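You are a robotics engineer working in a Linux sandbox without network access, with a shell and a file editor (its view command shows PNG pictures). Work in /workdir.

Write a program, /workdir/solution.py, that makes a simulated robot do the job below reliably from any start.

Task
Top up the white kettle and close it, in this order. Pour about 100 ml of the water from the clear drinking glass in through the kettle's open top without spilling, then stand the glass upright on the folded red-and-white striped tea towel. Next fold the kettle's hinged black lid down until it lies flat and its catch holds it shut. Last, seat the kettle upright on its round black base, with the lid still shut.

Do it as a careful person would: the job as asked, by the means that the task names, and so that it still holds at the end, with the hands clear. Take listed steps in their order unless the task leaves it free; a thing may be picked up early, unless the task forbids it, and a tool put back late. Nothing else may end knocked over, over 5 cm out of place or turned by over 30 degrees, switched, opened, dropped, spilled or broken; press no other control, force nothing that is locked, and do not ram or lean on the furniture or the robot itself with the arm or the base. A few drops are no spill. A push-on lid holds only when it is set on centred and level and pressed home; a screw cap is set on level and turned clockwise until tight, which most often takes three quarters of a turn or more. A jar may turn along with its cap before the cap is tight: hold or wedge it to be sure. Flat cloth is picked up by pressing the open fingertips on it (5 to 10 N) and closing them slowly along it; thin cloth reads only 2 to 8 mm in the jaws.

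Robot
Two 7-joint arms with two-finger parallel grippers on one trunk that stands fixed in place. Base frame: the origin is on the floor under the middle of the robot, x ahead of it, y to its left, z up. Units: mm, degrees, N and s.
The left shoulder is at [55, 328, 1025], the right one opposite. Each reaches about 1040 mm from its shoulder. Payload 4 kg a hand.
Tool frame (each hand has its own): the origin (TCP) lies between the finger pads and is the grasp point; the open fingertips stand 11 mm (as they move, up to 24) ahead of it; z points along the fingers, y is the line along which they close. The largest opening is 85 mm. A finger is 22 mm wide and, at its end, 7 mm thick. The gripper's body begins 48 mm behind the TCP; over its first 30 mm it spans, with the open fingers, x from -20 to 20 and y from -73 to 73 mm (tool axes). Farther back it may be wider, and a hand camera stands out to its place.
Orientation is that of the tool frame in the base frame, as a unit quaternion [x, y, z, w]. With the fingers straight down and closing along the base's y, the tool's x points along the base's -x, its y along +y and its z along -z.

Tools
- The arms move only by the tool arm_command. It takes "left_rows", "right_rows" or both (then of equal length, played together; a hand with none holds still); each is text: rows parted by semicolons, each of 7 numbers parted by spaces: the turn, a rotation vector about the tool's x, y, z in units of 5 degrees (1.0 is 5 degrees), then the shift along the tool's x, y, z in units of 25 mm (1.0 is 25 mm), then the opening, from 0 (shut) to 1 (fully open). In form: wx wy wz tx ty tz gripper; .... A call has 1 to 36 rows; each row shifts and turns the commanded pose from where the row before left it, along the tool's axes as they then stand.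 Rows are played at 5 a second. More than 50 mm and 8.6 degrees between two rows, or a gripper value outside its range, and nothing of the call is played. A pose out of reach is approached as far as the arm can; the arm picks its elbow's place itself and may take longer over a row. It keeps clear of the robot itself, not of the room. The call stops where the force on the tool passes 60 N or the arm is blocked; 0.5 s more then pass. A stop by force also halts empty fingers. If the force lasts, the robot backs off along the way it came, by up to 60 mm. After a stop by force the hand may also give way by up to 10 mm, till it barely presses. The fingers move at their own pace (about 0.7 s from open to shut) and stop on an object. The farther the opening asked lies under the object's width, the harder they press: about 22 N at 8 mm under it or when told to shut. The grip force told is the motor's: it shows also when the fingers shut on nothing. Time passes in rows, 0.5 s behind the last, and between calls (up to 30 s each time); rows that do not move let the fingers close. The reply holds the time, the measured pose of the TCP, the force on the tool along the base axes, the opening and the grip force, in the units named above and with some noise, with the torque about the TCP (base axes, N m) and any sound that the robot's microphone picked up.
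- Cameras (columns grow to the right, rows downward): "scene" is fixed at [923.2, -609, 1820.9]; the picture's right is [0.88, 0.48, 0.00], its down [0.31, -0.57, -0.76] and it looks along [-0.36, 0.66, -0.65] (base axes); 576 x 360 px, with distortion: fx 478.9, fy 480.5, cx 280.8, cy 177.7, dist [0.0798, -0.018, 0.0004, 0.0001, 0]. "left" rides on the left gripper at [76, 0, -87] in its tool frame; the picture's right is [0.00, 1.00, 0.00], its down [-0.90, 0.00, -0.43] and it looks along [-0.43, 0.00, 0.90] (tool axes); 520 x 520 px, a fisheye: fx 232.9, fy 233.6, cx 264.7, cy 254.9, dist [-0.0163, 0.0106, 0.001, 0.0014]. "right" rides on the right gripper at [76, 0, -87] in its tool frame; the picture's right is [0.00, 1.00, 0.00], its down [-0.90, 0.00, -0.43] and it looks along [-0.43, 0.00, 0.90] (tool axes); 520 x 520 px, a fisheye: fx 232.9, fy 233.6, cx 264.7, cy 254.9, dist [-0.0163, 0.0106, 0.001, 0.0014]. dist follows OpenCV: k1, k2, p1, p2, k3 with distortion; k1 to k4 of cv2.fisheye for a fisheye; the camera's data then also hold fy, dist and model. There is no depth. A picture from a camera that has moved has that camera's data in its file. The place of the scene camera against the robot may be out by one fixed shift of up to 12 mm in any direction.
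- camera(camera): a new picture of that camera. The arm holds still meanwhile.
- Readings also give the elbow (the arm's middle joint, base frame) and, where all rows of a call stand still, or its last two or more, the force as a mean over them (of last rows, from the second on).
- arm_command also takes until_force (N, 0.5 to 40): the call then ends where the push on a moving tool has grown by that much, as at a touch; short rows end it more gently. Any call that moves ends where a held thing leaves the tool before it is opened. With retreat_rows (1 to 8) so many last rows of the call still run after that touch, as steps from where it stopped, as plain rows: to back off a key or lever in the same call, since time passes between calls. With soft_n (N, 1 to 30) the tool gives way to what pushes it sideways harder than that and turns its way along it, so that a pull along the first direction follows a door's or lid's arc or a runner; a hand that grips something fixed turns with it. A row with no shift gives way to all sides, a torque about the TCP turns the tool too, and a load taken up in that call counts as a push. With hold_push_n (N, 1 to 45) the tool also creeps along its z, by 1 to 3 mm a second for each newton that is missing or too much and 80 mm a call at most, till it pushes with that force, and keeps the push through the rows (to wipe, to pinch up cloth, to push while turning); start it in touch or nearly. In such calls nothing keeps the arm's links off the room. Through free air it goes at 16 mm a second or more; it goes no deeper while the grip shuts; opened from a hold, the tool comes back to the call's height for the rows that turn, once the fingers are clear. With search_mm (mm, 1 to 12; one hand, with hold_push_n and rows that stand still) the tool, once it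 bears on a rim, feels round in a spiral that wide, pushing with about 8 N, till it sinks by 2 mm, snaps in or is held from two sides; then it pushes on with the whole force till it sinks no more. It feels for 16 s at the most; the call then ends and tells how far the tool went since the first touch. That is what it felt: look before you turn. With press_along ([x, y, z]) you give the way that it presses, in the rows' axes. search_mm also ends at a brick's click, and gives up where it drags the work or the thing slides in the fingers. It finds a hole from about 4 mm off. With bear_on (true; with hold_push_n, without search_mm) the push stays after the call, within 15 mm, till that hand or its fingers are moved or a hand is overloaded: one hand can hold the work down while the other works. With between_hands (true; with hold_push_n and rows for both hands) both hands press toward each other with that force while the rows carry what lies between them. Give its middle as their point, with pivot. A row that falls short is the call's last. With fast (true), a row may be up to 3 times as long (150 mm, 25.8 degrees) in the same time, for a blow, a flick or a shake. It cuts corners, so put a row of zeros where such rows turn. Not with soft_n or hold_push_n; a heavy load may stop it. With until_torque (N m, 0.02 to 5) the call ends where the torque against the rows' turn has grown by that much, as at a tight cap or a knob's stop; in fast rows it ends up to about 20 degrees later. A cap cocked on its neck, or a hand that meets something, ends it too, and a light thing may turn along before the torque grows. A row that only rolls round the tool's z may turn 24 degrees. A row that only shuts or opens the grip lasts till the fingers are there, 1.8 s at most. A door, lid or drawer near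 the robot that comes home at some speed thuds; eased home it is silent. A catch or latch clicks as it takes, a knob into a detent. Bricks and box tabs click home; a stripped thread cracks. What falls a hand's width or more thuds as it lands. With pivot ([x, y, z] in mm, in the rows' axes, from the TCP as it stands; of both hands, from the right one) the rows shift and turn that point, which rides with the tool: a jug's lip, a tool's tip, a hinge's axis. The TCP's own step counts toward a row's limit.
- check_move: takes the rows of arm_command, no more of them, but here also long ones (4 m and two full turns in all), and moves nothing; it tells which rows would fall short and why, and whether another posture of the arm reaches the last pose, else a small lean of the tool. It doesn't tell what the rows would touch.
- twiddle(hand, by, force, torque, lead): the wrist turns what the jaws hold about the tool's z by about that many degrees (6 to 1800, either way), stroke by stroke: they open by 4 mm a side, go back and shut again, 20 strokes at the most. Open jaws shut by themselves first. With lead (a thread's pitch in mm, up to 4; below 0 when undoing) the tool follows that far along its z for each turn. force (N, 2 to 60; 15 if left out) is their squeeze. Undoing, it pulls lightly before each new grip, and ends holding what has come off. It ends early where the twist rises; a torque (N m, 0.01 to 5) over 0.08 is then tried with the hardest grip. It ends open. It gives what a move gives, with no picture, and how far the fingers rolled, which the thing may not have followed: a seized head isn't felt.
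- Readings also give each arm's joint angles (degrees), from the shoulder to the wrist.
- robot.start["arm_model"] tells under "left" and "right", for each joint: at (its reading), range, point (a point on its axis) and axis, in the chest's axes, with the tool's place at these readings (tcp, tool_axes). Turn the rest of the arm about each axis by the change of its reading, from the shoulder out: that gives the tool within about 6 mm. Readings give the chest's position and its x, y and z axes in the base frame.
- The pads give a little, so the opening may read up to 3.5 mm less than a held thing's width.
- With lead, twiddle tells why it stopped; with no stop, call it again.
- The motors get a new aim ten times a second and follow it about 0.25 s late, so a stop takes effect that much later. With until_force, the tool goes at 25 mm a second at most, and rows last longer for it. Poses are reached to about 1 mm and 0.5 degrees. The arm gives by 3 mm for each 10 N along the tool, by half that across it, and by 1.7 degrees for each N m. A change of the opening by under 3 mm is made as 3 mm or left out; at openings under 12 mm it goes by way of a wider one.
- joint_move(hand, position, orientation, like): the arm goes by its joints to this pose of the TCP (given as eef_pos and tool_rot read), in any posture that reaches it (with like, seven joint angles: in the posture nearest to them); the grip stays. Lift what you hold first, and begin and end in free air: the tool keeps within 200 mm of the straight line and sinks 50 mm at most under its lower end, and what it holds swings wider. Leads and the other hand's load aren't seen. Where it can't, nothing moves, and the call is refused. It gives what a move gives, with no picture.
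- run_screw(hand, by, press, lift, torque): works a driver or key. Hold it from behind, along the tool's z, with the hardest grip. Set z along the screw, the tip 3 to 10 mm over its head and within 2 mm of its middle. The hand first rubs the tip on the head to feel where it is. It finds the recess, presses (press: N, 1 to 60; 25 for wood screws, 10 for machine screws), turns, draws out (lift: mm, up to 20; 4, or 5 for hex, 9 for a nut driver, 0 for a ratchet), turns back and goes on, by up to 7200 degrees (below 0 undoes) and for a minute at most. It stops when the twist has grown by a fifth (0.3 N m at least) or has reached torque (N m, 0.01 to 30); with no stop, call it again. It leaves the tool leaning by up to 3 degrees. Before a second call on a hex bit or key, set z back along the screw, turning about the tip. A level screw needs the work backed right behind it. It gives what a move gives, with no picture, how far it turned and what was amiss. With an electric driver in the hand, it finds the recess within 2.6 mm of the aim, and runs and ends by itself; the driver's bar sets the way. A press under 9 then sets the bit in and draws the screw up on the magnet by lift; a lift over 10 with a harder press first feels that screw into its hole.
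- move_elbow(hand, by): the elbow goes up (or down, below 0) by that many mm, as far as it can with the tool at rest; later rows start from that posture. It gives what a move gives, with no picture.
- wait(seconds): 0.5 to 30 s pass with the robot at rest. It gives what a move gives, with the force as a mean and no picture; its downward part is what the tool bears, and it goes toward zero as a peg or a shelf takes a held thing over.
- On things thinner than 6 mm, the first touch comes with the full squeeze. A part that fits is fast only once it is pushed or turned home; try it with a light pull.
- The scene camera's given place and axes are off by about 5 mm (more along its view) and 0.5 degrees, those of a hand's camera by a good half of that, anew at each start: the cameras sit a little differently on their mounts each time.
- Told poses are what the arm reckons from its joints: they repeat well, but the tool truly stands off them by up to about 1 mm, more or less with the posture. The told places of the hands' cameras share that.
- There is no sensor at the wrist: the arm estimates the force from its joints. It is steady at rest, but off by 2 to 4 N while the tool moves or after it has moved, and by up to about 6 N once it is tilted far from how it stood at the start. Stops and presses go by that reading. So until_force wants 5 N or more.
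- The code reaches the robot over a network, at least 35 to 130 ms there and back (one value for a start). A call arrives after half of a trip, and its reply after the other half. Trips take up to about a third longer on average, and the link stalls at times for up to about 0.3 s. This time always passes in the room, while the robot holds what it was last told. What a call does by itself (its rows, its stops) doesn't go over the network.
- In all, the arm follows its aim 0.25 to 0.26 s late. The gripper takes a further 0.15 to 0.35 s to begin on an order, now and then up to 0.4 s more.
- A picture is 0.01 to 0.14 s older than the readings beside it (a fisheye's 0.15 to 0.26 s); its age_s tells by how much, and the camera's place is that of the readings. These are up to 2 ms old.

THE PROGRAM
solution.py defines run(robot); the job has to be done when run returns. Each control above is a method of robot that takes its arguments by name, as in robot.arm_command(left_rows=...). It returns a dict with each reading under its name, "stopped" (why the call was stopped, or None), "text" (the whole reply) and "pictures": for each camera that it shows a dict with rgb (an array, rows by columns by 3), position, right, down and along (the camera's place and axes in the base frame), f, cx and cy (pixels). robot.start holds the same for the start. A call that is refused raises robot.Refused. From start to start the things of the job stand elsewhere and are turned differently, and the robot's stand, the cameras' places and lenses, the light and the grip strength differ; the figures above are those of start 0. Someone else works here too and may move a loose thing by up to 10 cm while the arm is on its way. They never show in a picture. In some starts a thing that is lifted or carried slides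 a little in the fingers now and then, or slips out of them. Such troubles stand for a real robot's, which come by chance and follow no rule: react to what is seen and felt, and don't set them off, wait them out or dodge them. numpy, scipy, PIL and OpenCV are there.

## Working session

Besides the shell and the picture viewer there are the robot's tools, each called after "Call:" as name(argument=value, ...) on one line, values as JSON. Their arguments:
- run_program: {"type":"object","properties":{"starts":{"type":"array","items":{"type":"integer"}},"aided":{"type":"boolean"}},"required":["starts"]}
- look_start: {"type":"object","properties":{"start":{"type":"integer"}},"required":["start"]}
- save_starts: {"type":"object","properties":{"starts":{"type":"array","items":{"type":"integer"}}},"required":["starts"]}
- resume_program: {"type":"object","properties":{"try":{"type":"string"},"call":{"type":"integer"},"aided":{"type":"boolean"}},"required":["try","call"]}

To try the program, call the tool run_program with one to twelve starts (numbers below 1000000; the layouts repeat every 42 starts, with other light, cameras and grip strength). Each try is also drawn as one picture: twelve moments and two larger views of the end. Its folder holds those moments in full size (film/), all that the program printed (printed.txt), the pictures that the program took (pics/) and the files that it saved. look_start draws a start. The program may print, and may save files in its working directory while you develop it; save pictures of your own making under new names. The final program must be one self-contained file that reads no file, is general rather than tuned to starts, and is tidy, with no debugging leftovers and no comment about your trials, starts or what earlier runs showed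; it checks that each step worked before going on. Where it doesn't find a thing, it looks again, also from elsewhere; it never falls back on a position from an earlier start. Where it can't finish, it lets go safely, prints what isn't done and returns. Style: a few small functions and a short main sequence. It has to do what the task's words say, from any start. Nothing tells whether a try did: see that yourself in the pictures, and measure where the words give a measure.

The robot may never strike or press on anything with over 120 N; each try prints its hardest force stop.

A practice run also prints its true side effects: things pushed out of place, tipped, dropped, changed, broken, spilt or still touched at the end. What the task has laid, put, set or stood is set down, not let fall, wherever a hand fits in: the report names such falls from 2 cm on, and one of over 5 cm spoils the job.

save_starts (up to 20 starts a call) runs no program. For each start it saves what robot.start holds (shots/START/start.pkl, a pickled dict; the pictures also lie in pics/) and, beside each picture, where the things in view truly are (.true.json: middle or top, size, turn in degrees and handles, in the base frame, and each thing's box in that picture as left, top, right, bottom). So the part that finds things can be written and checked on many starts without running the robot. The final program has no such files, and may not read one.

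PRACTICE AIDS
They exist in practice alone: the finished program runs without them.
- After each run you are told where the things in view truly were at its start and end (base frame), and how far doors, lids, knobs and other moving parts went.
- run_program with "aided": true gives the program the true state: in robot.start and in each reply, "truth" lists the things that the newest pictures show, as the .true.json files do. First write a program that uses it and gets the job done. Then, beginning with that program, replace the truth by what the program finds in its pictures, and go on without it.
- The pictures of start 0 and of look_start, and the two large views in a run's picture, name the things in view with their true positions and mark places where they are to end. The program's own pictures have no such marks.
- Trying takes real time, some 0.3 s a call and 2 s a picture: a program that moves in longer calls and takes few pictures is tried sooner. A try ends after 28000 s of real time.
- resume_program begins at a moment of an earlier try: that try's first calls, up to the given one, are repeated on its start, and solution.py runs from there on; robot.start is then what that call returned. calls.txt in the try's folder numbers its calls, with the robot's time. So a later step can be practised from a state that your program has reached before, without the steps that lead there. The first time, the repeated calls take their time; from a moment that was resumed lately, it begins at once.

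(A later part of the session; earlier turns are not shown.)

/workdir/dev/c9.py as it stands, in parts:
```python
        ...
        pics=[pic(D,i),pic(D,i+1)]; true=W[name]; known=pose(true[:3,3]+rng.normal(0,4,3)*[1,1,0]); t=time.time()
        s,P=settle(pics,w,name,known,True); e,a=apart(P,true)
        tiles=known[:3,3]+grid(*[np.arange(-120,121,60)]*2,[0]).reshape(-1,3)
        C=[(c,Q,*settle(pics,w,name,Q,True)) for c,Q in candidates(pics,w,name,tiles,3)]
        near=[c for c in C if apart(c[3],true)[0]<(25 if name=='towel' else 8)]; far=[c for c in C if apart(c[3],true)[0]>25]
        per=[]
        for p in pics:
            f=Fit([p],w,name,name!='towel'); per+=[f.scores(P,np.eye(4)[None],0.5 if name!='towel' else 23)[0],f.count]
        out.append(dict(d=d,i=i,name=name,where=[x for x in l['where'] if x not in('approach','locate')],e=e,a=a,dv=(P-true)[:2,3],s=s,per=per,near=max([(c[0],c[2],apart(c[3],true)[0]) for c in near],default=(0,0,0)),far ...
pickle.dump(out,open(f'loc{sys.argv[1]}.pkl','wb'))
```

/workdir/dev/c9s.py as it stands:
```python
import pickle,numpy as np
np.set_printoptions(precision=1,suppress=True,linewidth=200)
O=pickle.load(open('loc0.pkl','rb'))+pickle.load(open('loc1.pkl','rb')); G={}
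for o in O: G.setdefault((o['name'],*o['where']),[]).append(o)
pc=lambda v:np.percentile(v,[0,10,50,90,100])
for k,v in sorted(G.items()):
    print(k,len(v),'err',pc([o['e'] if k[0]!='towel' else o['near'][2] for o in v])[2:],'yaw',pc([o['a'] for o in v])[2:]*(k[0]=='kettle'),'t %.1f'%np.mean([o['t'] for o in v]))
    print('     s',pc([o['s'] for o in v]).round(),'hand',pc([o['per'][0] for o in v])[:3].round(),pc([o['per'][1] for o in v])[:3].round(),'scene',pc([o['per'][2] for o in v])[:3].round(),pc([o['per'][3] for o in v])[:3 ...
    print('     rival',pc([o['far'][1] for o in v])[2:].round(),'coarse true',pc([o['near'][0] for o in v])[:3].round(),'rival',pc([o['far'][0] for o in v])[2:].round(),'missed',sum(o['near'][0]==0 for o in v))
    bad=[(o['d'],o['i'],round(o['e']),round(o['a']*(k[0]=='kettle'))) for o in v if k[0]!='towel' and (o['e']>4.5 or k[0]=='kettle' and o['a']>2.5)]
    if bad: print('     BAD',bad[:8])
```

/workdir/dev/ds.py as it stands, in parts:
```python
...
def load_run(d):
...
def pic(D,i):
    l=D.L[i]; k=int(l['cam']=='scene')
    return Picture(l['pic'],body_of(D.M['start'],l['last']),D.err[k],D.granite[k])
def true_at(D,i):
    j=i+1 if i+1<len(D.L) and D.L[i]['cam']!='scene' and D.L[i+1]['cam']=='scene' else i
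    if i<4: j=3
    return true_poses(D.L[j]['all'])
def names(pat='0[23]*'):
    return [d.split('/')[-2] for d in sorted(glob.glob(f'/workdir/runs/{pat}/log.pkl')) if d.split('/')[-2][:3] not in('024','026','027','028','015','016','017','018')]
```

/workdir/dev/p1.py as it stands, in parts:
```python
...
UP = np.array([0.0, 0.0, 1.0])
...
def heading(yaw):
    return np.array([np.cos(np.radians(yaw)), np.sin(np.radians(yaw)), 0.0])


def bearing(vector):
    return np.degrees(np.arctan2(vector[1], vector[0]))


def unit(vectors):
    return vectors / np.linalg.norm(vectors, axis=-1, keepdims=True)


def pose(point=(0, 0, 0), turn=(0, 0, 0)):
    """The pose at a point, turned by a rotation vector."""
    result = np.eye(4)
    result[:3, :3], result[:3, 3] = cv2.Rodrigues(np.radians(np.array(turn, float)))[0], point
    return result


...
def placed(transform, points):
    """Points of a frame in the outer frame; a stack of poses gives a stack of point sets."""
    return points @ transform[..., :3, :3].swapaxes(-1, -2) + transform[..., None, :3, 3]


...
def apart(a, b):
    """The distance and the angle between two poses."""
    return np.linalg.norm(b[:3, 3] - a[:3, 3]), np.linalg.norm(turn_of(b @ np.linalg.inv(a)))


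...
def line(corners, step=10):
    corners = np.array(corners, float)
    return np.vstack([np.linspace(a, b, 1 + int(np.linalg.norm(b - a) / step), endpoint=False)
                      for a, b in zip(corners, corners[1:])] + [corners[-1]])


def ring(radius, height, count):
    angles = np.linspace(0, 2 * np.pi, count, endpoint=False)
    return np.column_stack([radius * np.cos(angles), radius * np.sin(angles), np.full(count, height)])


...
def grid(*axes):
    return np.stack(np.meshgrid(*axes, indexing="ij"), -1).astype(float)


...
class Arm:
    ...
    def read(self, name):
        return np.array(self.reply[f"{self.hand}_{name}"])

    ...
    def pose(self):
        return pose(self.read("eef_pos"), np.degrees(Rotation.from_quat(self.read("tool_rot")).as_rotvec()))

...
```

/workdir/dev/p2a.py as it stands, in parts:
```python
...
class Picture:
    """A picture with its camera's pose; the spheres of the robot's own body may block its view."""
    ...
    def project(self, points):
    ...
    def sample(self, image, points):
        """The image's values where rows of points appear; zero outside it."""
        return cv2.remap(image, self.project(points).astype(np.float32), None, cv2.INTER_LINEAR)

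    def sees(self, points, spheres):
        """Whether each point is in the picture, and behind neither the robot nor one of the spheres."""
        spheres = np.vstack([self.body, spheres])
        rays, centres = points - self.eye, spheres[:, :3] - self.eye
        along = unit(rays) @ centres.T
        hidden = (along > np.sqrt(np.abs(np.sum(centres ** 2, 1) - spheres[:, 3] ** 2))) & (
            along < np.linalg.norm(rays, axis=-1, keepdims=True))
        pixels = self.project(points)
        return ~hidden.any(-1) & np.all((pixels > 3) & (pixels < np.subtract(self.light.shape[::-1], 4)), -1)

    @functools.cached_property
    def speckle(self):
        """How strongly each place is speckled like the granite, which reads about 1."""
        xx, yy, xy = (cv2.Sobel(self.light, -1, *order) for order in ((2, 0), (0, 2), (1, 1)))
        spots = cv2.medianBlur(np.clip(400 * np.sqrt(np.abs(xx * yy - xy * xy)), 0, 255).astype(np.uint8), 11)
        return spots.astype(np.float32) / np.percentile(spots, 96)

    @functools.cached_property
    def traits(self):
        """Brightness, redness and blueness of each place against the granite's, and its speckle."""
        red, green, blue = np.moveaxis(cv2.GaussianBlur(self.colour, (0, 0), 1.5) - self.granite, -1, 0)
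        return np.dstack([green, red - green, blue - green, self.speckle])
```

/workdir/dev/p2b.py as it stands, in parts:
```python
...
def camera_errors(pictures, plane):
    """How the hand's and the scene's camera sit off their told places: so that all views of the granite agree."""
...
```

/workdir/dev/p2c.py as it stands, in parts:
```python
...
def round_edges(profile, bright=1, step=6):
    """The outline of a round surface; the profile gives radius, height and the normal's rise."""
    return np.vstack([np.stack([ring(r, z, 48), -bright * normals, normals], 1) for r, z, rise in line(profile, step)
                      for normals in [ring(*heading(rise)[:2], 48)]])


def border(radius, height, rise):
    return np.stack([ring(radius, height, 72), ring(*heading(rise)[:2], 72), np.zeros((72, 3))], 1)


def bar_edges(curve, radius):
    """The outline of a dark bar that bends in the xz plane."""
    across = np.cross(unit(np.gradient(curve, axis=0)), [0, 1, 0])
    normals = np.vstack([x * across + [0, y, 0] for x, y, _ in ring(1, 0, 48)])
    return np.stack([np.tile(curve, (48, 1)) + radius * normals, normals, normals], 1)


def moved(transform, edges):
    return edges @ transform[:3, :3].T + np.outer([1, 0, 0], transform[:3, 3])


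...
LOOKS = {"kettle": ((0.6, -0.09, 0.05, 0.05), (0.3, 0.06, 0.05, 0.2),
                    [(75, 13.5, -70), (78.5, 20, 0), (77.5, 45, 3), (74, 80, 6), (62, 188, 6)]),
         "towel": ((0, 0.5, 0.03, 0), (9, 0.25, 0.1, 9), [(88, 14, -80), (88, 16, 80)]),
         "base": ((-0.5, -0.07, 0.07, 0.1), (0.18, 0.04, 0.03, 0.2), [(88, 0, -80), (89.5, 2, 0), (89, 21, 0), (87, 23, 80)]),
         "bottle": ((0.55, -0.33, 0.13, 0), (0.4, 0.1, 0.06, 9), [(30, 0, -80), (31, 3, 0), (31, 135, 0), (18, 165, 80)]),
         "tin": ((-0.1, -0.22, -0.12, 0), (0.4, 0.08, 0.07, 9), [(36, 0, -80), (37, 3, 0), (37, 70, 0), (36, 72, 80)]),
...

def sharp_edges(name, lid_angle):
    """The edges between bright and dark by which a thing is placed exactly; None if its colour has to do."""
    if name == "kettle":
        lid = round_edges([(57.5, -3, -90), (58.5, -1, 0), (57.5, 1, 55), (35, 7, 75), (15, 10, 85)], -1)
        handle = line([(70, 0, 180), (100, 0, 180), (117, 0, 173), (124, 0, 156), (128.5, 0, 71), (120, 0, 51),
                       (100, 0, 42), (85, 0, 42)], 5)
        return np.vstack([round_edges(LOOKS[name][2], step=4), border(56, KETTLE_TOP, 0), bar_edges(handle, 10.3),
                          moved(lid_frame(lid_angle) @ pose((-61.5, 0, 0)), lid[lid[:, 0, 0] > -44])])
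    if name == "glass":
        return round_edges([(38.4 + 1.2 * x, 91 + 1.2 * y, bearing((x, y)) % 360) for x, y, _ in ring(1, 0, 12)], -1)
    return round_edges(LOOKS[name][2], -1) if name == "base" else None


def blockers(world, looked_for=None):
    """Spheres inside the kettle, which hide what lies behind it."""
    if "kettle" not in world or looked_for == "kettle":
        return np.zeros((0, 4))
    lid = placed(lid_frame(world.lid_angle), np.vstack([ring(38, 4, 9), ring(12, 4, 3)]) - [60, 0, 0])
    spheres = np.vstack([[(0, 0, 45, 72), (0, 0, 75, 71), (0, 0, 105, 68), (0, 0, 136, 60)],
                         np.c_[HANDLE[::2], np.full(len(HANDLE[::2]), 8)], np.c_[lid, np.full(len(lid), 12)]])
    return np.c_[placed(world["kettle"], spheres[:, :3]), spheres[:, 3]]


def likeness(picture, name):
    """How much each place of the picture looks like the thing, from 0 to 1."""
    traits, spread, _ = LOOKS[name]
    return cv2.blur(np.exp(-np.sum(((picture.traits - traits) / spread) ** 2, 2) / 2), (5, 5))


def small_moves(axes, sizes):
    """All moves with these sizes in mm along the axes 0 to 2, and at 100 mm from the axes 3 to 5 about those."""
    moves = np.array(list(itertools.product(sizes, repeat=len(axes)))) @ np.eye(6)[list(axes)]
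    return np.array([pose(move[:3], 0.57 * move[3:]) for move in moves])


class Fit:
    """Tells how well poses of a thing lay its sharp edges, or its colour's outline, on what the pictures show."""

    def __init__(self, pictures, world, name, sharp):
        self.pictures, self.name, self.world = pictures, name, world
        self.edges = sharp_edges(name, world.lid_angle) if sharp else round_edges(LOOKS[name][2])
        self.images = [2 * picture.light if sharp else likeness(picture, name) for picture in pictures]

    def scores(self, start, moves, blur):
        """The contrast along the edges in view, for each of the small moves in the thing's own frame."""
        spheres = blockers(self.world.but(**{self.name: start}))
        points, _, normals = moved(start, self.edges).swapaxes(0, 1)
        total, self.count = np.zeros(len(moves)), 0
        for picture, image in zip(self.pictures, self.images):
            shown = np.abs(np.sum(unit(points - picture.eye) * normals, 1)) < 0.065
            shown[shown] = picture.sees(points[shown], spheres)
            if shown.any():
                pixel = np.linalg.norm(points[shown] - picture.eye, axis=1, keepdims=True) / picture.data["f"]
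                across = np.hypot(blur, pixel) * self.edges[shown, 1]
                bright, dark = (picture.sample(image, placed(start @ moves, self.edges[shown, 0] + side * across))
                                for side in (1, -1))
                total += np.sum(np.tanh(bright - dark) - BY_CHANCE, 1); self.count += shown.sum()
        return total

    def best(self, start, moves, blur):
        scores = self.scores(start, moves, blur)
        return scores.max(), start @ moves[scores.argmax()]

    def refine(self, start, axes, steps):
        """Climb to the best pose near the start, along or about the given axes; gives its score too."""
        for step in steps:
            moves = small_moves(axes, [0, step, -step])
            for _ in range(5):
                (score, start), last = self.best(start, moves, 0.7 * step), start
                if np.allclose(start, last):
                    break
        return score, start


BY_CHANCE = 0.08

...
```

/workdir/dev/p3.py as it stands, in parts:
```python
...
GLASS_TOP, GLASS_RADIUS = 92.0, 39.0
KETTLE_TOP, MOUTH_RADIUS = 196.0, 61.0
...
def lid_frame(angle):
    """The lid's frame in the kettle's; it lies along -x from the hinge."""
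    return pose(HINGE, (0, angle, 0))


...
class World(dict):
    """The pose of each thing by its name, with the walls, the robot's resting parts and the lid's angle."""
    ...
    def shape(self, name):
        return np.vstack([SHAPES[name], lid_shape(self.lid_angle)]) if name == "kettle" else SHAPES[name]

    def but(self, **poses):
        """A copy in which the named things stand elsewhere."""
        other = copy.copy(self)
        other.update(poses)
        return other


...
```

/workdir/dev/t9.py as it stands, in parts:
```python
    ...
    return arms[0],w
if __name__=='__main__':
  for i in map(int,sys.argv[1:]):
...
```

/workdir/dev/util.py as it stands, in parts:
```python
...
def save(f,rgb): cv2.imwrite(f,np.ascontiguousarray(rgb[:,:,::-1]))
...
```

View /workdir/dev/v.png

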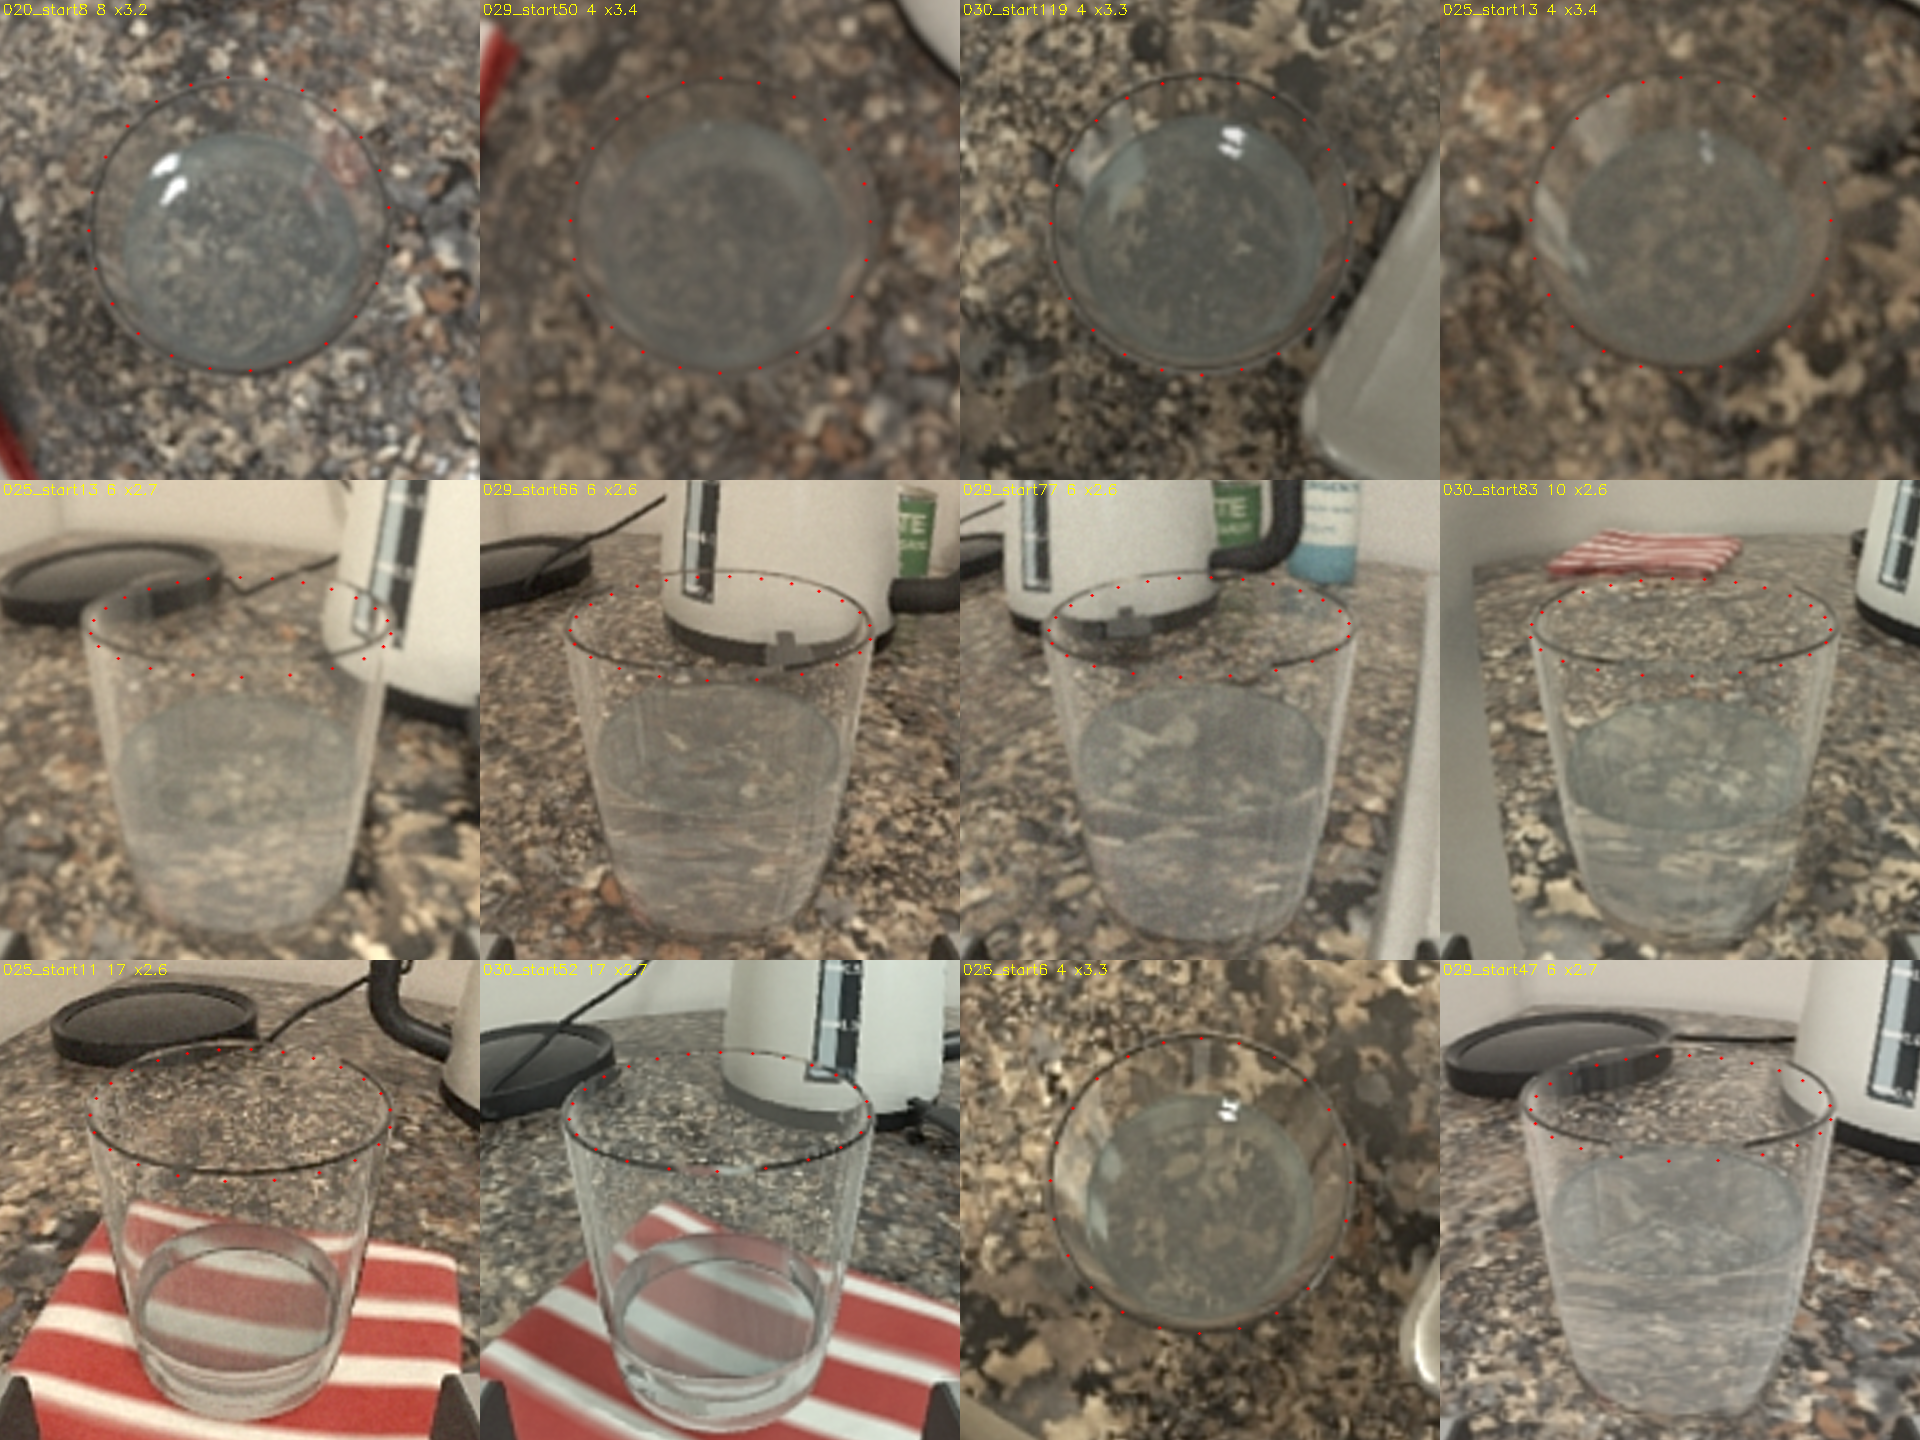

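```bash
cd /workdir/dev; cat > c11.py <<'E'
from ds import *
rng=np.random.default_rng(0); V=[]
for d in names('0[123][059]*'):
    D=load_run(d)
    for i,l in enumerate(D.L[:-1]):
        if l['cam']!='scene' and l.get('name')=='glass' and not l['load'] and l['where'][0]=='take_glass':
            ps=[pic(D,i),pic(D,i+1)]; W=true_at(D,i); w=World(None,None); w.update(W)
            for p in ps: p.traits; del p.colour
            V.append((ps,w,W['glass'],'inspect' in l['where'],d))
V=V[::1][:70]; print(len(V))
moves=small_moves((0,1),np.arange(-21,22,1.5))
def run(tag,layers):
    E={True:[],False:[]}
    for ps,w,true,ins,d in V:
        tot=0
        for edges,img,blur,wt,use in layers:
            f=Fit.__new__(Fit); f.pictures,f.name,f.world,f.edges=[ps[k] for k in use],'glass',w,edges; f.images=[img(p) for p in f.pictures]
            tot=tot+wt*f.scores(true,moves,blur)
        e=moves[tot.argmax(),:3,3]; u=heading(bearing(true[:3,3]-ps[0].eye)); E[ins].append((e@u,np.cross(u,e)[2]))
    print(tag,*['| %s along %.1f±%.1f max %.0f  across ±%.1f max %.1f'%('insp' if k else 'pre',np.mean(v,0)[0],np.std(v,0)[0],np.abs(v).max(0)[0],np.std(v,0)[1],np.abs(v).max(0)[1]) for k,v in E.items()],flush=True)
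rim=round_edges([(38.4 + 1.4 * x, 92.3 + 1.4 * y, bearing((x, y)) % 360) for x, y, _ in ring(1, 0, 12)], -1)
water=round_edges([(32, 3, -80), (34, 6, 0), (37, 58, 0), (36, 60, 80)])
sides=round_edges([(32, 3, -60), (34, 6, 0), (37, 58, 0)],step=4)
walls=round_edges([(34, 6, 0), (39.5, 88, 0)],step=2)
like=lambda p:likeness(p,'glass'); light=lambda p:2*p.light; blue=lambda p:6*(p.traits[...,2]-p.traits[...,1])
run('rim',[(rim,light,1,1,[0])])
run('like4',[(water,like,4,1,[0,1])])
run('like4 hand',[(water,like,4,1,[0])])
run('like4 scene',[(water,like,4,1,[1])])
run('blue3',[(water,blue,3,1,[0,1])])
run('blue3 hand',[(water,blue,3,1,[0])])
run('walls',[(walls,light,1.5,1,[0])])
run('rim+like',[(rim,light,1,1,[0,1]),(water,like,4,1,[0,1])])
run('rim+blue',[(rim,light,1,1,[0,1]),(water,blue,3,1,[0,1])])
run('rim+walls+like',[(np.vstack([rim,walls]),light,1,1,[0,1]),(water,like,4,1,[0,1])])
run('rim+walls+.5like',[(np.vstack([rim,walls]),light,1,1,[0,1]),(water,like,4,.5,[0,1])])
E
python c11.py
```

```text
Traceback (most recent call last):
  File "/workdir/dev/c11.py", line 6, in <module>
    if l['cam']!='scene' and l.get('name')=='glass' and not l['load'] and l['where'][0]=='take_glass':
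                                                            ~^^^^^^^^
KeyError: 'load'
```

```bash
cd /workdir/dev; sed -i "s/not l\['load'\] and l\['where'\]/not l.get('load') and l['where']/" c11.py; time python c11.py
```

```text
70
rim | insp along 0.1±2.3 max 10  across ±6.4 max 21.2 | pre along 1.4±5.3 max 19  across ±2.9 max 14.0
like4 | insp along -1.6±2.3 max 6  across ±2.3 max 8.2 | pre along -0.9±5.0 max 16  across ±2.8 max 6.1
like4 hand | insp along -2.1±3.4 max 11  across ±2.8 max 10.0 | pre along -1.0±9.7 max 23  across ±3.0 max 11.4
like4 scene | insp along -0.5±6.4 max 28  across ±4.6 max 16.1 | pre along -0.8±6.9 max 27  across ±6.7 max 27.4
blue3 | insp along -1.5±1.7 max 7  across ±1.6 max 5.6 | pre along 0.1±2.2 max 8  across ±2.1 max 4.7
blue3 hand | insp along -2.0±2.1 max 8  across ±1.5 max 3.8 | pre along -5.0±7.4 max 22  across ±2.5 max 6.2
walls | insp along -2.5±5.2 max 25  across ±5.8 max 22.3 | pre along -3.7±4.2 max 21  across ±1.6 max 7.0
rim+like | insp along -1.0±2.0 max 8  across ±2.2 max 10.9 | pre along 0.6±1.3 max 4  across ±1.0 max 2.8
rim+blue | insp along -0.5±1.1 max 3  across ±1.0 max 3.0 | pre along 0.4±1.1 max 3  across ±1.1 max 4.6
rim+walls+like | insp along -0.6±1.5 max 4  across ±3.3 max 16.6 | pre along -0.4±1.6 max 4  across ±2.7 max 15.2
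rim+walls+.5like | insp along -0.5±1.4 max 3  across ±3.5 max 16.6 | pre along -0.3±1.5 max 4  across ±2.7 max 15.2
real	0m41.718s
user	0m38.135s
sys	0m4.537s
```

```bash
cd /workdir/dev; python - <<'E'
s=open('p2c.py').read()
a=s.index('def sharp_edges'); b=s.index('def blockers')
s=s[:a]+'''def exact_edges(name, lid_angle):
    """The edges by which a thing is placed exactly, each kind under the name of the image that shows it."""
    outline = LOOKS[name][2]
    if name == "kettle":
        lid = round_edges([(57.5, -3, -90), (58.5, -1, 0), (57.5, 1, 55), (35, 7, 75), (15, 10, 85)], -1)
        handle = line([(70, 0, 180), (100, 0, 180), (117, 0, 173), (124, 0, 156), (128.5, 0, 71), (120, 0, 51),
                       (100, 0, 42), (85, 0, 42)], 5)
        return {"light": np.vstack([round_edges(outline, step=4), border(56, KETTLE_TOP, 0), bar_edges(handle, 10.3),
                                    moved(lid_frame(lid_angle) @ pose((-61.5, 0, 0)), lid[lid[:, 0, 0] > -44])])}
    if name == "towel":
        side = np.array([[(80, y, 13), (2.5, 0, 0), (0, 0, 0)] for y in range(-75, 76, 6)])
        return {"coolness": np.vstack([moved(pose(turn=yaw * UP), side) for yaw in (0, 90, 180, 270)])}
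    dark = outline
    if name == "glass":
        dark = [(38.4 + 1.4 * x, GLASS_TOP + 1.4 * y, bearing((x, y)) % 360) for x, y, _ in ring(1, 0, 12)]
    return {"light": round_edges(dark, -1), "coolness": round_edges(outline, 2.2)}


'''+s[b:]
a=s.index('class Fit:')
s=s[:a]+'''class Fit:
    """Tells how well poses of a thing lay its edges on those in the pictures; a rough fit goes by its colour."""

    def __init__(self, pictures, world, name, rough=False):
        self.name, self.world = name, world
        if rough:
            self.layers = [(round_edges(LOOKS[name][2]), picture, likeness(picture, name)) for picture in pictures]
        else:
            self.layers = [(edges, picture, getattr(picture, kind))
                           for kind, edges in exact_edges(name, world.lid_angle).items() for picture in pictures]

    def scores(self, start, moves, blur):
        """The contrast along the edges in view, for each of the small moves in the thing's own frame."""
        spheres, total = blockers(self.world.but(**{self.name: start})), np.zeros(len(moves)); self.count = 0
        for edges, picture, image in self.layers:
            points, _, normals = moved(start, edges).swapaxes(0, 1)
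            shown = np.abs(np.sum(unit(points - picture.eye) * normals, 1)) < 0.065
            shown[shown] = picture.sees(points[shown], spheres)
            if shown.any():
                pixel = np.linalg.norm(points[shown] - picture.eye, axis=1, keepdims=True) / picture.data["f"]
                across = np.hypot(blur, pixel) * edges[shown, 1]
                bright, dark = (picture.sample(image, placed(start @ moves, edges[shown, 0] + side * across))
                                for side in (1, -1))
                total += np.sum(np.tanh(2 * (bright - dark)) - BY_CHANCE, 1); self.count += shown.sum()
        return total

    def best(self, start, moves, blur):
        scores = self.scores(start, moves, blur)
        return scores.max(), start @ moves[scores.argmax()]

    def refine(self, start, axes, steps=(4, 2, 1, 0.5)):
        """Climb to the best pose near the start, along or about the given axes; gives its score too."""
        for step in steps:
            moves = small_moves(axes, [0, step, -step])
            for _ in range(5):
                (score, start), last = self.best(start, moves, max(0.7 * step, 1)), start
                if np.allclose(start, last):
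                    break
        return score, start

    def settle(self, start, turn=True):
        """The score and the best pose of a standing thing within some 20 mm of the start, turned any way if asked."""
        step = 1.5 if self.name == "glass" else 4
        place = self.best(start, small_moves((0, 1), np.arange(-21, 22, step)), 0.7 * step)[1]
        if self.name in ("glass", "base"):
            return self.refine(place, (0, 1), (1, 0.5))
        moves = small_moves((0, 1), (0, 4, -4))
        turns = [self.best(place @ pose(turn=yaw * UP), moves, 3) for yaw in np.arange(0, 360 if turn else 1, 3.75)]
        return max((self.refine(place, (0, 1, 5)) for _, place in best_first(turns)[:3]), key=lambda found: found[0])


BY_CHANCE = 0.08


def best_first(found):
    return sorted(found, key=lambda scored: -scored[0])


def candidates(pictures, world, name, tiles, count):
    """The places on the tiles, squares of 60 mm, where the outline of the thing's colour shows best."""
    fit, moves = Fit(pictures, world, name, rough=True), small_moves((0, 1), np.arange(-25, 26, 10))
    blur, found = 0.27 * LOOKS[name][2][1][0], []
    for score, place in best_first(fit.best(pose(tile), moves, blur) for tile in tiles):
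        if len(found) < count and all(apart(place, other)[0] > 3 * blur for _, other in found):
            found.append((score, place))
    return found
'''
s=s.replace("return cv2.blur(np.exp(-np.sum(((picture.traits - traits) / spread) ** 2, 2) / 2), (5, 5))","return cv2.blur(np.exp(-np.sum(((picture.traits - traits) / spread) ** 2, 2) / 2), (5, 5)) / 2")
open('p2c.py','w').write(s)
s=open('p2a.py').read()
s+='''
    @functools.cached_property
    def coolness(self):
        return 3 * (self.traits[..., 2] - self.traits[..., 1])
'''
open('p2a.py','w').write(s)
s=open('c9.py').read()
s=s.replace("s,P=settle(pics,w,name,known,True); e,a=apart(P,true)","known=known@pose(turn=(bearing(true[:3,0])+rng.normal(0,2))*UP); fit=Fit(pics,w,name); s,P=fit.settle(known,False); e,a=apart(P,true)")
s=s.replace("*settle(pics,w,name,Q,True)","*fit.settle(Q)").replace("f=Fit([p],w,name,name!='towel'); per+=[f.scores(P,np.eye(4)[None],0.5 if name!='towel' else 23)[0],f.count]","f=Fit([p],w,name); per+=[f.scores(P,np.eye(4)[None],1)[0],f.count]")
s=s.replace("near=max([(c[0],c[2],apart(c[3],true)[0]) for c in near],default=(0,0,0))","near=max([(c[0],c[2],*apart(c[3],true)) for c in near],default=(0,0,0,0)),true=true,eye=pics[0].eye").replace("(25 if name=='towel' else 8)","8")
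open('c9.py','w').write(s)
s=open('c9s.py').read()
s=s.replace("o['e'] if k[0]!='towel' else o['near'][2]","o['e']").replace("k[0]!='towel' and ","").replace("sum(o['near'][0]==0 for o in v))","sum(o['near'][0]==0 for o in v),'wrong yaw',sum(o['near'][3]>4 for o in v)*(k[0]=='kettle'),'rival wins',sum(o['far'][1]>o['s'] for o in v))")
s+='''
K=[o for o in O if o['name']=='kettle']
print('own',np.mean([o['dv']@o['true'][:2,:2] for o in K],0),np.std([o['dv']@o['true'][:2,:2] for o in K],0),'world',np.mean([o['dv'] for o in K],0))
for d in sorted({o['d'] for o in K}): print(d,*[(n[0],np.mean([o['dv'] for o in O if o['d']==d and o['name']==n],0)) for n in('kettle','glass','base') if any(o['d']==d and o['name']==n for o in O)],np.std([o['dv'] for o in K if o['d']==d],0))
'''
open('c9s.py','w').write(s)
E
export OMP_NUM_THREADS=1 OPENBLAS_NUM_THREADS=1; python c9.py 0 2 > o1.txt 2>&1 & python c9.py 1 2 > o2.txt 2>&1; wait; cat o1.txt o2.txt; python c9s.py | sed 's/array//g'
```

```text
('base', 'seat_kettle') 3 err [2.8 3.1 3.2] yaw [0. 0. 0.] t 0.2
     s [ 47.  54.  82.  97. 100.] hand [ 8. 11. 22.] [82. 85. 96.] scene [39. 43. 59.] [100. 114. 170.]
     rival [ 6. 17. 20.] coarse true [10. 16. 36.] rival [ 3. 10. 12.] missed 0 wrong yaw 0 rival wins 0
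('base', 'seat_kettle', 'inspect') 23 err [1.7 2.9 3.4] yaw [0. 0. 0.] t 0.2
     s [ 79. 100. 122. 139. 141.] hand [28. 48. 60.] [114. 158. 172.] scene [43. 47. 58.] [138. 147. 174.]
     rival [-2.  5. 14.] coarse true [19. 73. 90.] rival [ 5. 12. 18.] missed 0 wrong yaw 0 rival wins 0
('glass', 'stand_glass') 23 err [1.4 2.5 4. ] yaw [0. 0. 0.] t 0.3
     s [ 56.  72.  91. 162. 164.] hand [36. 53. 72.] [265. 294. 309.] scene [-1.  8. 29.] [225. 235. 260.]
     rival [18. 26. 29.] coarse true [0. 0. 0.] rival [-1.  4.  6.] missed 23 wrong yaw 0 rival wins 0
('glass', 'take_glass') 24 err [1.6 2.8 5.4] yaw [0. 0. 0.] t 0.3
     s [ 46.  57.  82. 113. 177.] hand [ 7. 26. 53.] [310. 314. 322.] scene [ 2. 21. 35.] [ 26. 218. 242.]
     rival [ 0. 26. 33.] coarse true [ 5. 21. 44.] rival [ 5. 13. 16.] missed 0 wrong yaw 0 rival wins 0
     BAD [('029_start55', 6, 5, 0)]
('glass', 'take_glass', 'inspect') 26 err [1.4 2.4 2.7] yaw [0. 0. 0.] t 0.3
     s [ 48.  88. 105. 126. 182.] hand [42. 55. 72.] [257. 267. 342.] scene [-1. 12. 31.] [  3.  99. 230.]
     rival [ 6. 21. 35.] coarse true [34. 48. 82.] rival [10. 24. 36.] missed 0 wrong yaw 0 rival wins 0
('kettle', 'pour') 26 err [2.5 4.3 5.5] yaw [0.6 1.2 1.7] t 1.7
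     s [166. 199. 242. 362. 614.] hand [ 3. 23. 41.] [328. 339. 352.] scene [127. 158. 199.] [300. 348. 400.]
     rival [ 49. 150. 360.] coarse true [ 0.  0. 60.] rival [25. 52. 74.] missed 4 wrong yaw 3 rival wins 0
     BAD [('029_start55', 9, 6, 0), ('029_start55', 11, 5, 0), ('030_start83', 13, 5, 1)]
('kettle', 'seat_kettle') 21 err [2.1 3.1 4.3] yaw [0.7 2.3 9.3] t 1.7
     s [214. 231. 317. 372. 940.] hand [32. 45. 76.] [281. 288. 353.] scene [155. 171. 222.] [312. 363. 420.]
     rival [ 79. 168. 286.] coarse true [33. 35. 69.] rival [ 29.  48. 135.] missed 0 wrong yaw 1 rival wins 0
     BAD [('029_start66', 29, 3, 9)]
('kettle', 'seat_kettle', 'inspect') 23 err [1.6 3.  4.6] yaw [0.3 0.9 1. ] t 1.6
     s [ 283.  306.  393.  506. 1084.] hand [ 99. 118. 172.] [306. 330. 362.] scene [141. 177. 212.] [309. 361. 412.]
     rival [ 62. 134. 273.] coarse true [61. 77. 96.] rival [ 28.  48. 144.] missed 0 wrong yaw 0 rival wins 0
     BAD [('029_start55', 29, 5, 1)]
('kettle', 'shut_lid') 23 err [1.8 3.1 4.3] yaw [0.4 0.9 2. ] t 1.7
     s [ 231.  287.  383.  475. 1041.] hand [ 28.  82. 140.] [218. 269. 319.] scene [146. 186. 228.] [340. 381. 418.]
     rival [ 86. 164. 252.] coarse true [ 0.  8. 51.] rival [26. 71. 85.] missed 2 wrong yaw 3 rival wins 0
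('kettle', 'shut_lid', 'best_side', 'arrange_kettle') 80 err [1.4 3.5 5.9] yaw [0.4 1.8 5.8] t 1.7
     s [ 208.  306.  427.  542. 1146.] hand [ 78.  96. 198.] [237. 304. 698.] scene [ 89. 161. 203.] [229. 341. 414.]
     rival [ 76. 159. 288.] coarse true [25. 39. 72.] rival [23. 49. 69.] missed 0 wrong yaw 3 rival wins 0
     BAD [('029_start50', 37, 1, 6), ('029_start50', 45, 4, 3), ('029_start50', 47, 5, 4), ('029_start55', 23, 5, 1), ('030_start119', 19, 6, 3), ('030_start84', 19, 1, 3), ('030_start92', 31, 1, 3)]
('kettle', 'take_glass', 'arrange_kettle') 12 err [2.9 3.9 4. ] yaw [0.4 1.1 1.2] t 1.7
     s [271. 305. 381. 673. 855.] hand [ 95. 104. 115.] [257. 267. 338.] scene [164. 199. 248.] [343. 372. 429.]
     rival [ 75. 201. 229.] coarse true [67. 73. 83.] rival [30. 42. 48.] missed 0 wrong yaw 0 rival wins 0
('kettle', 'turn_kettle') 8 err [1.1 1.3 1.4] yaw [0.3 1.  1.6] t 1.6
     s [408. 422. 472. 547. 553.] hand [215. 216. 258.] [693. 699. 722.] scene [174. 186. 224.] [382. 383. 412.]
     rival [208. 232. 249.] coarse true [75. 81. 89.] rival [41. 49. 49.] missed 0 wrong yaw 0 rival wins 0
('towel', 'stand_glass') 23 err [13.4 18.7 19.9] yaw [0. 0. 0.] t 0.4
     s [ 48.  53.  76.  95. 104.] hand [ 2.  5. 16.] [57. 62. 75.] scene [18. 41. 55.] [43. 77. 97.]
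     rival [38. 58. 69.] coarse true [0. 0. 0.] rival [ 6. 11. 22.] missed 16 wrong yaw 0 rival wins 0
     BAD [('025_start0', 15, 15, 0), ('025_start31', 15, 17, 0), ('029_start42', 15, 16, 0), ('029_start50', 17, 19, 0), ('029_start55', 17, 8, 0), ('030_start52', 15, 12, 0), ('030_start76', 23, 16, 0), ('025_start10', 15, 13, 0)]
own [0.3 0.1] [1.5 1.7] world [ 0.4 -0.4]
020_start8 ('k', ([ 0.9, -0.7])) ('g', ([-0.8,  1.9])) [0.4 0.3]
020_start9 ('k', ([-0.5, -0.6])) ('g', ([-0.4, -0.3])) [0.7 0.6]
025_start0 ('k', ([ 0.6, -0.9])) ('g', ([ 0.4, -1.5])) ('b', ([ 0. , -1.4])) [0.2 0.8]
025_start10 ('k', ([-1.7, -0. ])) ('g', ([-0.5,  0.3])) ('b', ([-0.2,  0.3])) [1.  0.9]
025_start11 ('k', ([1.2, 1.2])) ('g', ([0.8, 0.7])) ('b', ([2.3, 1.5])) [0.4 0.1]
025_start13 ('k', ([ 2.3, -0.9])) ('g', ([1.7, 0.1])) ('b', ([2.2, 1.1])) [0.7 0.8]
025_start31 ('k', ([-2.1, -0.6])) ('g', ([-0.6, -1.1])) ('b', ([0.2, 0.9])) [1.1 0.7]
025_start35 ('k', ([ 1.6, -2.1])) ('g', ([ 2.2, -0.5])) ('b', ([2.8, 0.5])) [0.5 0.3]
025_start6 ('k', ([-0.2, -0. ])) ('g', ([0.5, 0.3])) ('b', ([0.5, 0.3])) [0.5 1.1]
025_start8 ('k', ([0.5, 0.7])) ('g', ([-0.1, -0.2])) ('b', ([0.7, 0.8])) [0.5 0.9]
029_start42 ('k', ([-0.4, -1. ])) ('g', ([-0.4, -1.2])) ('b', ([-0. , -1.9])) [0.3 1. ]
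029_start47 ('k', ([-1.3,  0.2])) ('g', ([0.9, 1.2])) ('b', ([0.2, 2.4])) [0.8 1. ]
029_start50 ('k', ([ 0.5, -0.9])) ('g', ([-0.2, -0.9])) ('b', ([ 0. , -0.2])) [1.3 1.1]
029_start53 ('k', ([ 1.9, -2. ])) ('g', ([-0.4, -2.2])) [0.  0.4]
029_start55 ('k', ([ 0.8, -4.5])) ('g', ([ 1. , -3.1])) ('b', ([ 2.3, -2.6])) [0.8 0.7]
029_start66 ('k', ([ 0.4, -0.8])) ('g', ([0.4, 0.6])) ('b', ([-0.4, -0.5])) [1.1 1. ]
029_start73 ('k', ([-0.3, -0.2])) ('g', ([0.2, 0.7])) ('b', ([1.3, 0.6])) [0.9 0.7]
029_start77 ('k', ([-2.1, -1.2])) ('g', ([-1.1, -0.9])) ('b', ([-0.6,  0.5])) [0.4 0.8]
030_start119 ('k', ([2.1, 0.4])) ('g', ([0.2, 0.5])) ('b', ([2.4, 1.7])) [1.5 0.6]
030_start51 ('k', ([-0.4, -2.3])) ('g', ([-1.1, -2.5])) ('b', ([ 0.4, -2.1])) [1.  0.8]
030_start52 ('k', ([ 1.4, -0.9])) ('g', ([0.6, 0.3])) ('b', ([1.9, 0.2])) [1.  0.9]
030_start64 ('k', ([-0.5,  1. ])) ('g', ([-0.6, -0.1])) ('b', ([-3.2, -0.2])) [0.7 0.7]
030_start76 ('k', ([2.7, 0.4])) ('g', ([1.6, 0.4])) ('b', ([2.3, 1.6])) [0.5 0.5]
030_start83 ('k', ([1.5, 2.3])) ('g', ([1.4, 0.6])) ('b', ([1.4, 1.7])) [0.7 1. ]
030_start84 ('k', ([ 2.3, -0. ])) ('g', ([1.1, 0.3])) ('b', ([ 0.9, -0.6])) [1.1 0.8]
030_start92 ('k', ([-0.3,  0.4])) ('g', ([ 1. , -0.2])) ('b', ([-0.3, -0.4])) [1.2 0.7]
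```

```bash
cd /workdir/dev; cat > c12.py <<'E'
from ds import *
np.set_printoptions(precision=2)
for d in ['029_start55','030_start76','030_start51','030_start83','025_start35','030_start64','029_start77']:
    D=load_run(d); L=D.L
    idx=[i for i,l in enumerate(L) if l['cam']!='scene' and i>3 and not l.get('load')][:8]
    e4=camera_errors([Picture(L[i]['pic']) for i in [0,1,2,3]+idx[:1]],D.plane)
    e=camera_errors([Picture(L[i]['pic']) for i in [0,1,2,3]+idx],D.plane)
    print(d,'3:',D.err[0],'4:',e4[0],'all:',e[0])
    for tag,err in(('3',D.err),('4',e4),('all',e)):
        D.err=err; out=[]
        for i in idx:
            if L[i].get('name') in('kettle','glass'):
                W=true_at(D,i); w=World(None,None); w.update(W); w.lid_angle=L[i+1]['all']['kettle lid']['now']; n=L[i]['name']
                out.append((Fit([pic(D,i),pic(D,i+1)],w,n).settle(W[n],False)[1]-W[n])[:2,3])
        print('    ',tag,np.mean(out,0),np.std(out,0))
E
time python c12.py
```

```text
029_start55 3: [ 0.58  0.8  -0.45  0.09  0.03 -0.04] 4: [ 1.59  1.83 -0.45  0.19 -0.07  0.03] all: [ 1.96  2.3  -0.06  0.22 -0.09 -0.02]
     3 [ 1.   -2.83] [0.71 1.55]
     4 [ 0.83 -1.5 ] [0.85 2.12]
     all [ 0.67 -1.83] [1.31 2.36]
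030_start76 3: [ 1.88 -0.63 -2.23 -0.03  0.28 -0.03] 4: [ 2.01  0.45 -2.56  0.07  0.26  0.23] all: [ 1.73  0.26 -2.56  0.04  0.29  0.23]
     3 [2.28 0.48] [0.5  0.56]
     4 [1.61 0.41] [0.63 0.49]
     all [1.67 0.64] [0.59 0.49]
030_start51 3: [ 3.09  2.6   0.83  0.02  0.02 -0.04] 4: [ 3.44  2.39 -1.41  0.   -0.01  0.05] all: [ 2.86  2.33 -1.08 -0.    0.04  0.  ]
     3 [-0.2  -2.22] [1.01 0.67]
     4 [-0.3  -2.73] [0.31 0.2 ]
     all [-0.17 -2.31] [0.42 0.33]
030_start83 3: [ 3.61  2.19  2.52  0.01 -0.02 -0.37] 4: [ 2.54  1.89  6.13 -0.01  0.09 -0.14] all: [ 4.18  1.75  4.58 -0.05 -0.06 -0.06]
     3 [1.67 2.01] [0.52 1.34]
     4 [1.76 1.12] [1.09 0.95]
     all [2.7  0.87] [0.61 0.55]
025_start35 3: [ 1.25  0.7  -0.41 -0.09 -0.   -0.05] 4: [ 2.01  0.66 -0.97 -0.1  -0.08 -0.03] all: [ 1.64  1.65 -0.59 -0.01 -0.04  0.  ]
     3 [ 2.  -0.5] [0.41 0.41]
     4 [ 2.33 -0.5 ] [0.62 0.41]
     all [ 1.33 -1.33] [0.24 0.24]
030_start64 3: [ 1.15  0.52 -6.24 -0.03 -0.11 -0.42] 4: [ 1.4  -0.56 -4.41 -0.11 -0.15 -0.21] all: [ 1.39  1.04 -3.99  0.01 -0.15 -0.19]
     3 [-0.67  0.  ] [0.24 0.41]
     4 [0.17 0.83] [0.47 0.62]
     all [-0.67 -1.17] [0.62 0.24]
029_start77 3: [ 2.22  1.59  0.77  0.12 -0.22  0.14] 4: [ 2.62  2.08  2.32  0.17 -0.26 -0.02] all: [ 2.27  2.09  2.53  0.17 -0.23  0.02]
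     3 [-1.   -0.67] [0.41 0.24]
     4 [-1.5  -1.33] [0.   0.24]
     all [-1.5  -1.33] [0.   0.24]
real	1m2.195s
user	1m7.421s
sys	0m5.228s
```

```bash
cd /workdir/dev; cat > ov.py <<'E'
from ds import *
def overlay(p,w,name,P,size=480,tag='',edges=None):
    E=moved(P,np.vstack(list(exact_edges(name,w.lid_angle).values())) if edges is None else edges); E=E[np.abs(np.sum(unit(E[:,0]-p.eye)*E[:,2],1))<0.065]
    al=p.project(E[:,0]); al=al[np.all((al>0)&(al<p.light.shape[::-1]),1)]
    if len(al)<3: return np.zeros((size,size,3),np.uint8)
    E=E[p.sees(E[:,0],blockers(w.but(**{name:P})))]
    uv=p.project(E[:,0]); c0=(al.max(0)+al.min(0))/2; s=min(4,size*.8/np.ptp(al,axis=0).max())
    A=np.array([[s,0,size/2-s*c0[0]],[0,s,size/2-s*c0[1]]]); im=cv2.warpAffine(np.clip(255*(p.data['rgb']/255.)**0.7,0,255).astype(np.uint8),A,(size,size),flags=cv2.INTER_CUBIC)
    for u in uv@A[:,:2].T+A[:,2]: cv2.circle(im,tuple(np.round(u*16).astype(int)),14,(0,255,0) if name=='towel' else (255,0,0),-1,cv2.LINE_AA,4)
    cv2.putText(im,tag,(2,14),0,0.5,(255,255,0),1); return im
if __name__=='__main__':
    ims=[]
    for a in sys.argv[1:]:
        d,i=a.split(':'); i=int(i); D=load_run(d); W=true_at(D,i); w=World(None,None); w.update(W); w.lid_angle=D.L[i+1]['all']['kettle lid']['now']; n=D.L[i]['name']
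        ps=[pic(D,i),pic(D,i+1)]; s,P=Fit(ps,w,n).settle(W[n],False)
        ims+=[overlay(p,w,n,P,tag='%s %.0f %.1f/%.1f'%(a,s,*apart(P,W[n]))) for p in ps]
    util.save('v.png',util.grid(ims,4))
E
python ov.py 029_start66:29 029_start50:37 029_start50:47 030_start119:19 025_start0:15 029_start50:17
```

```text
(no output)
```

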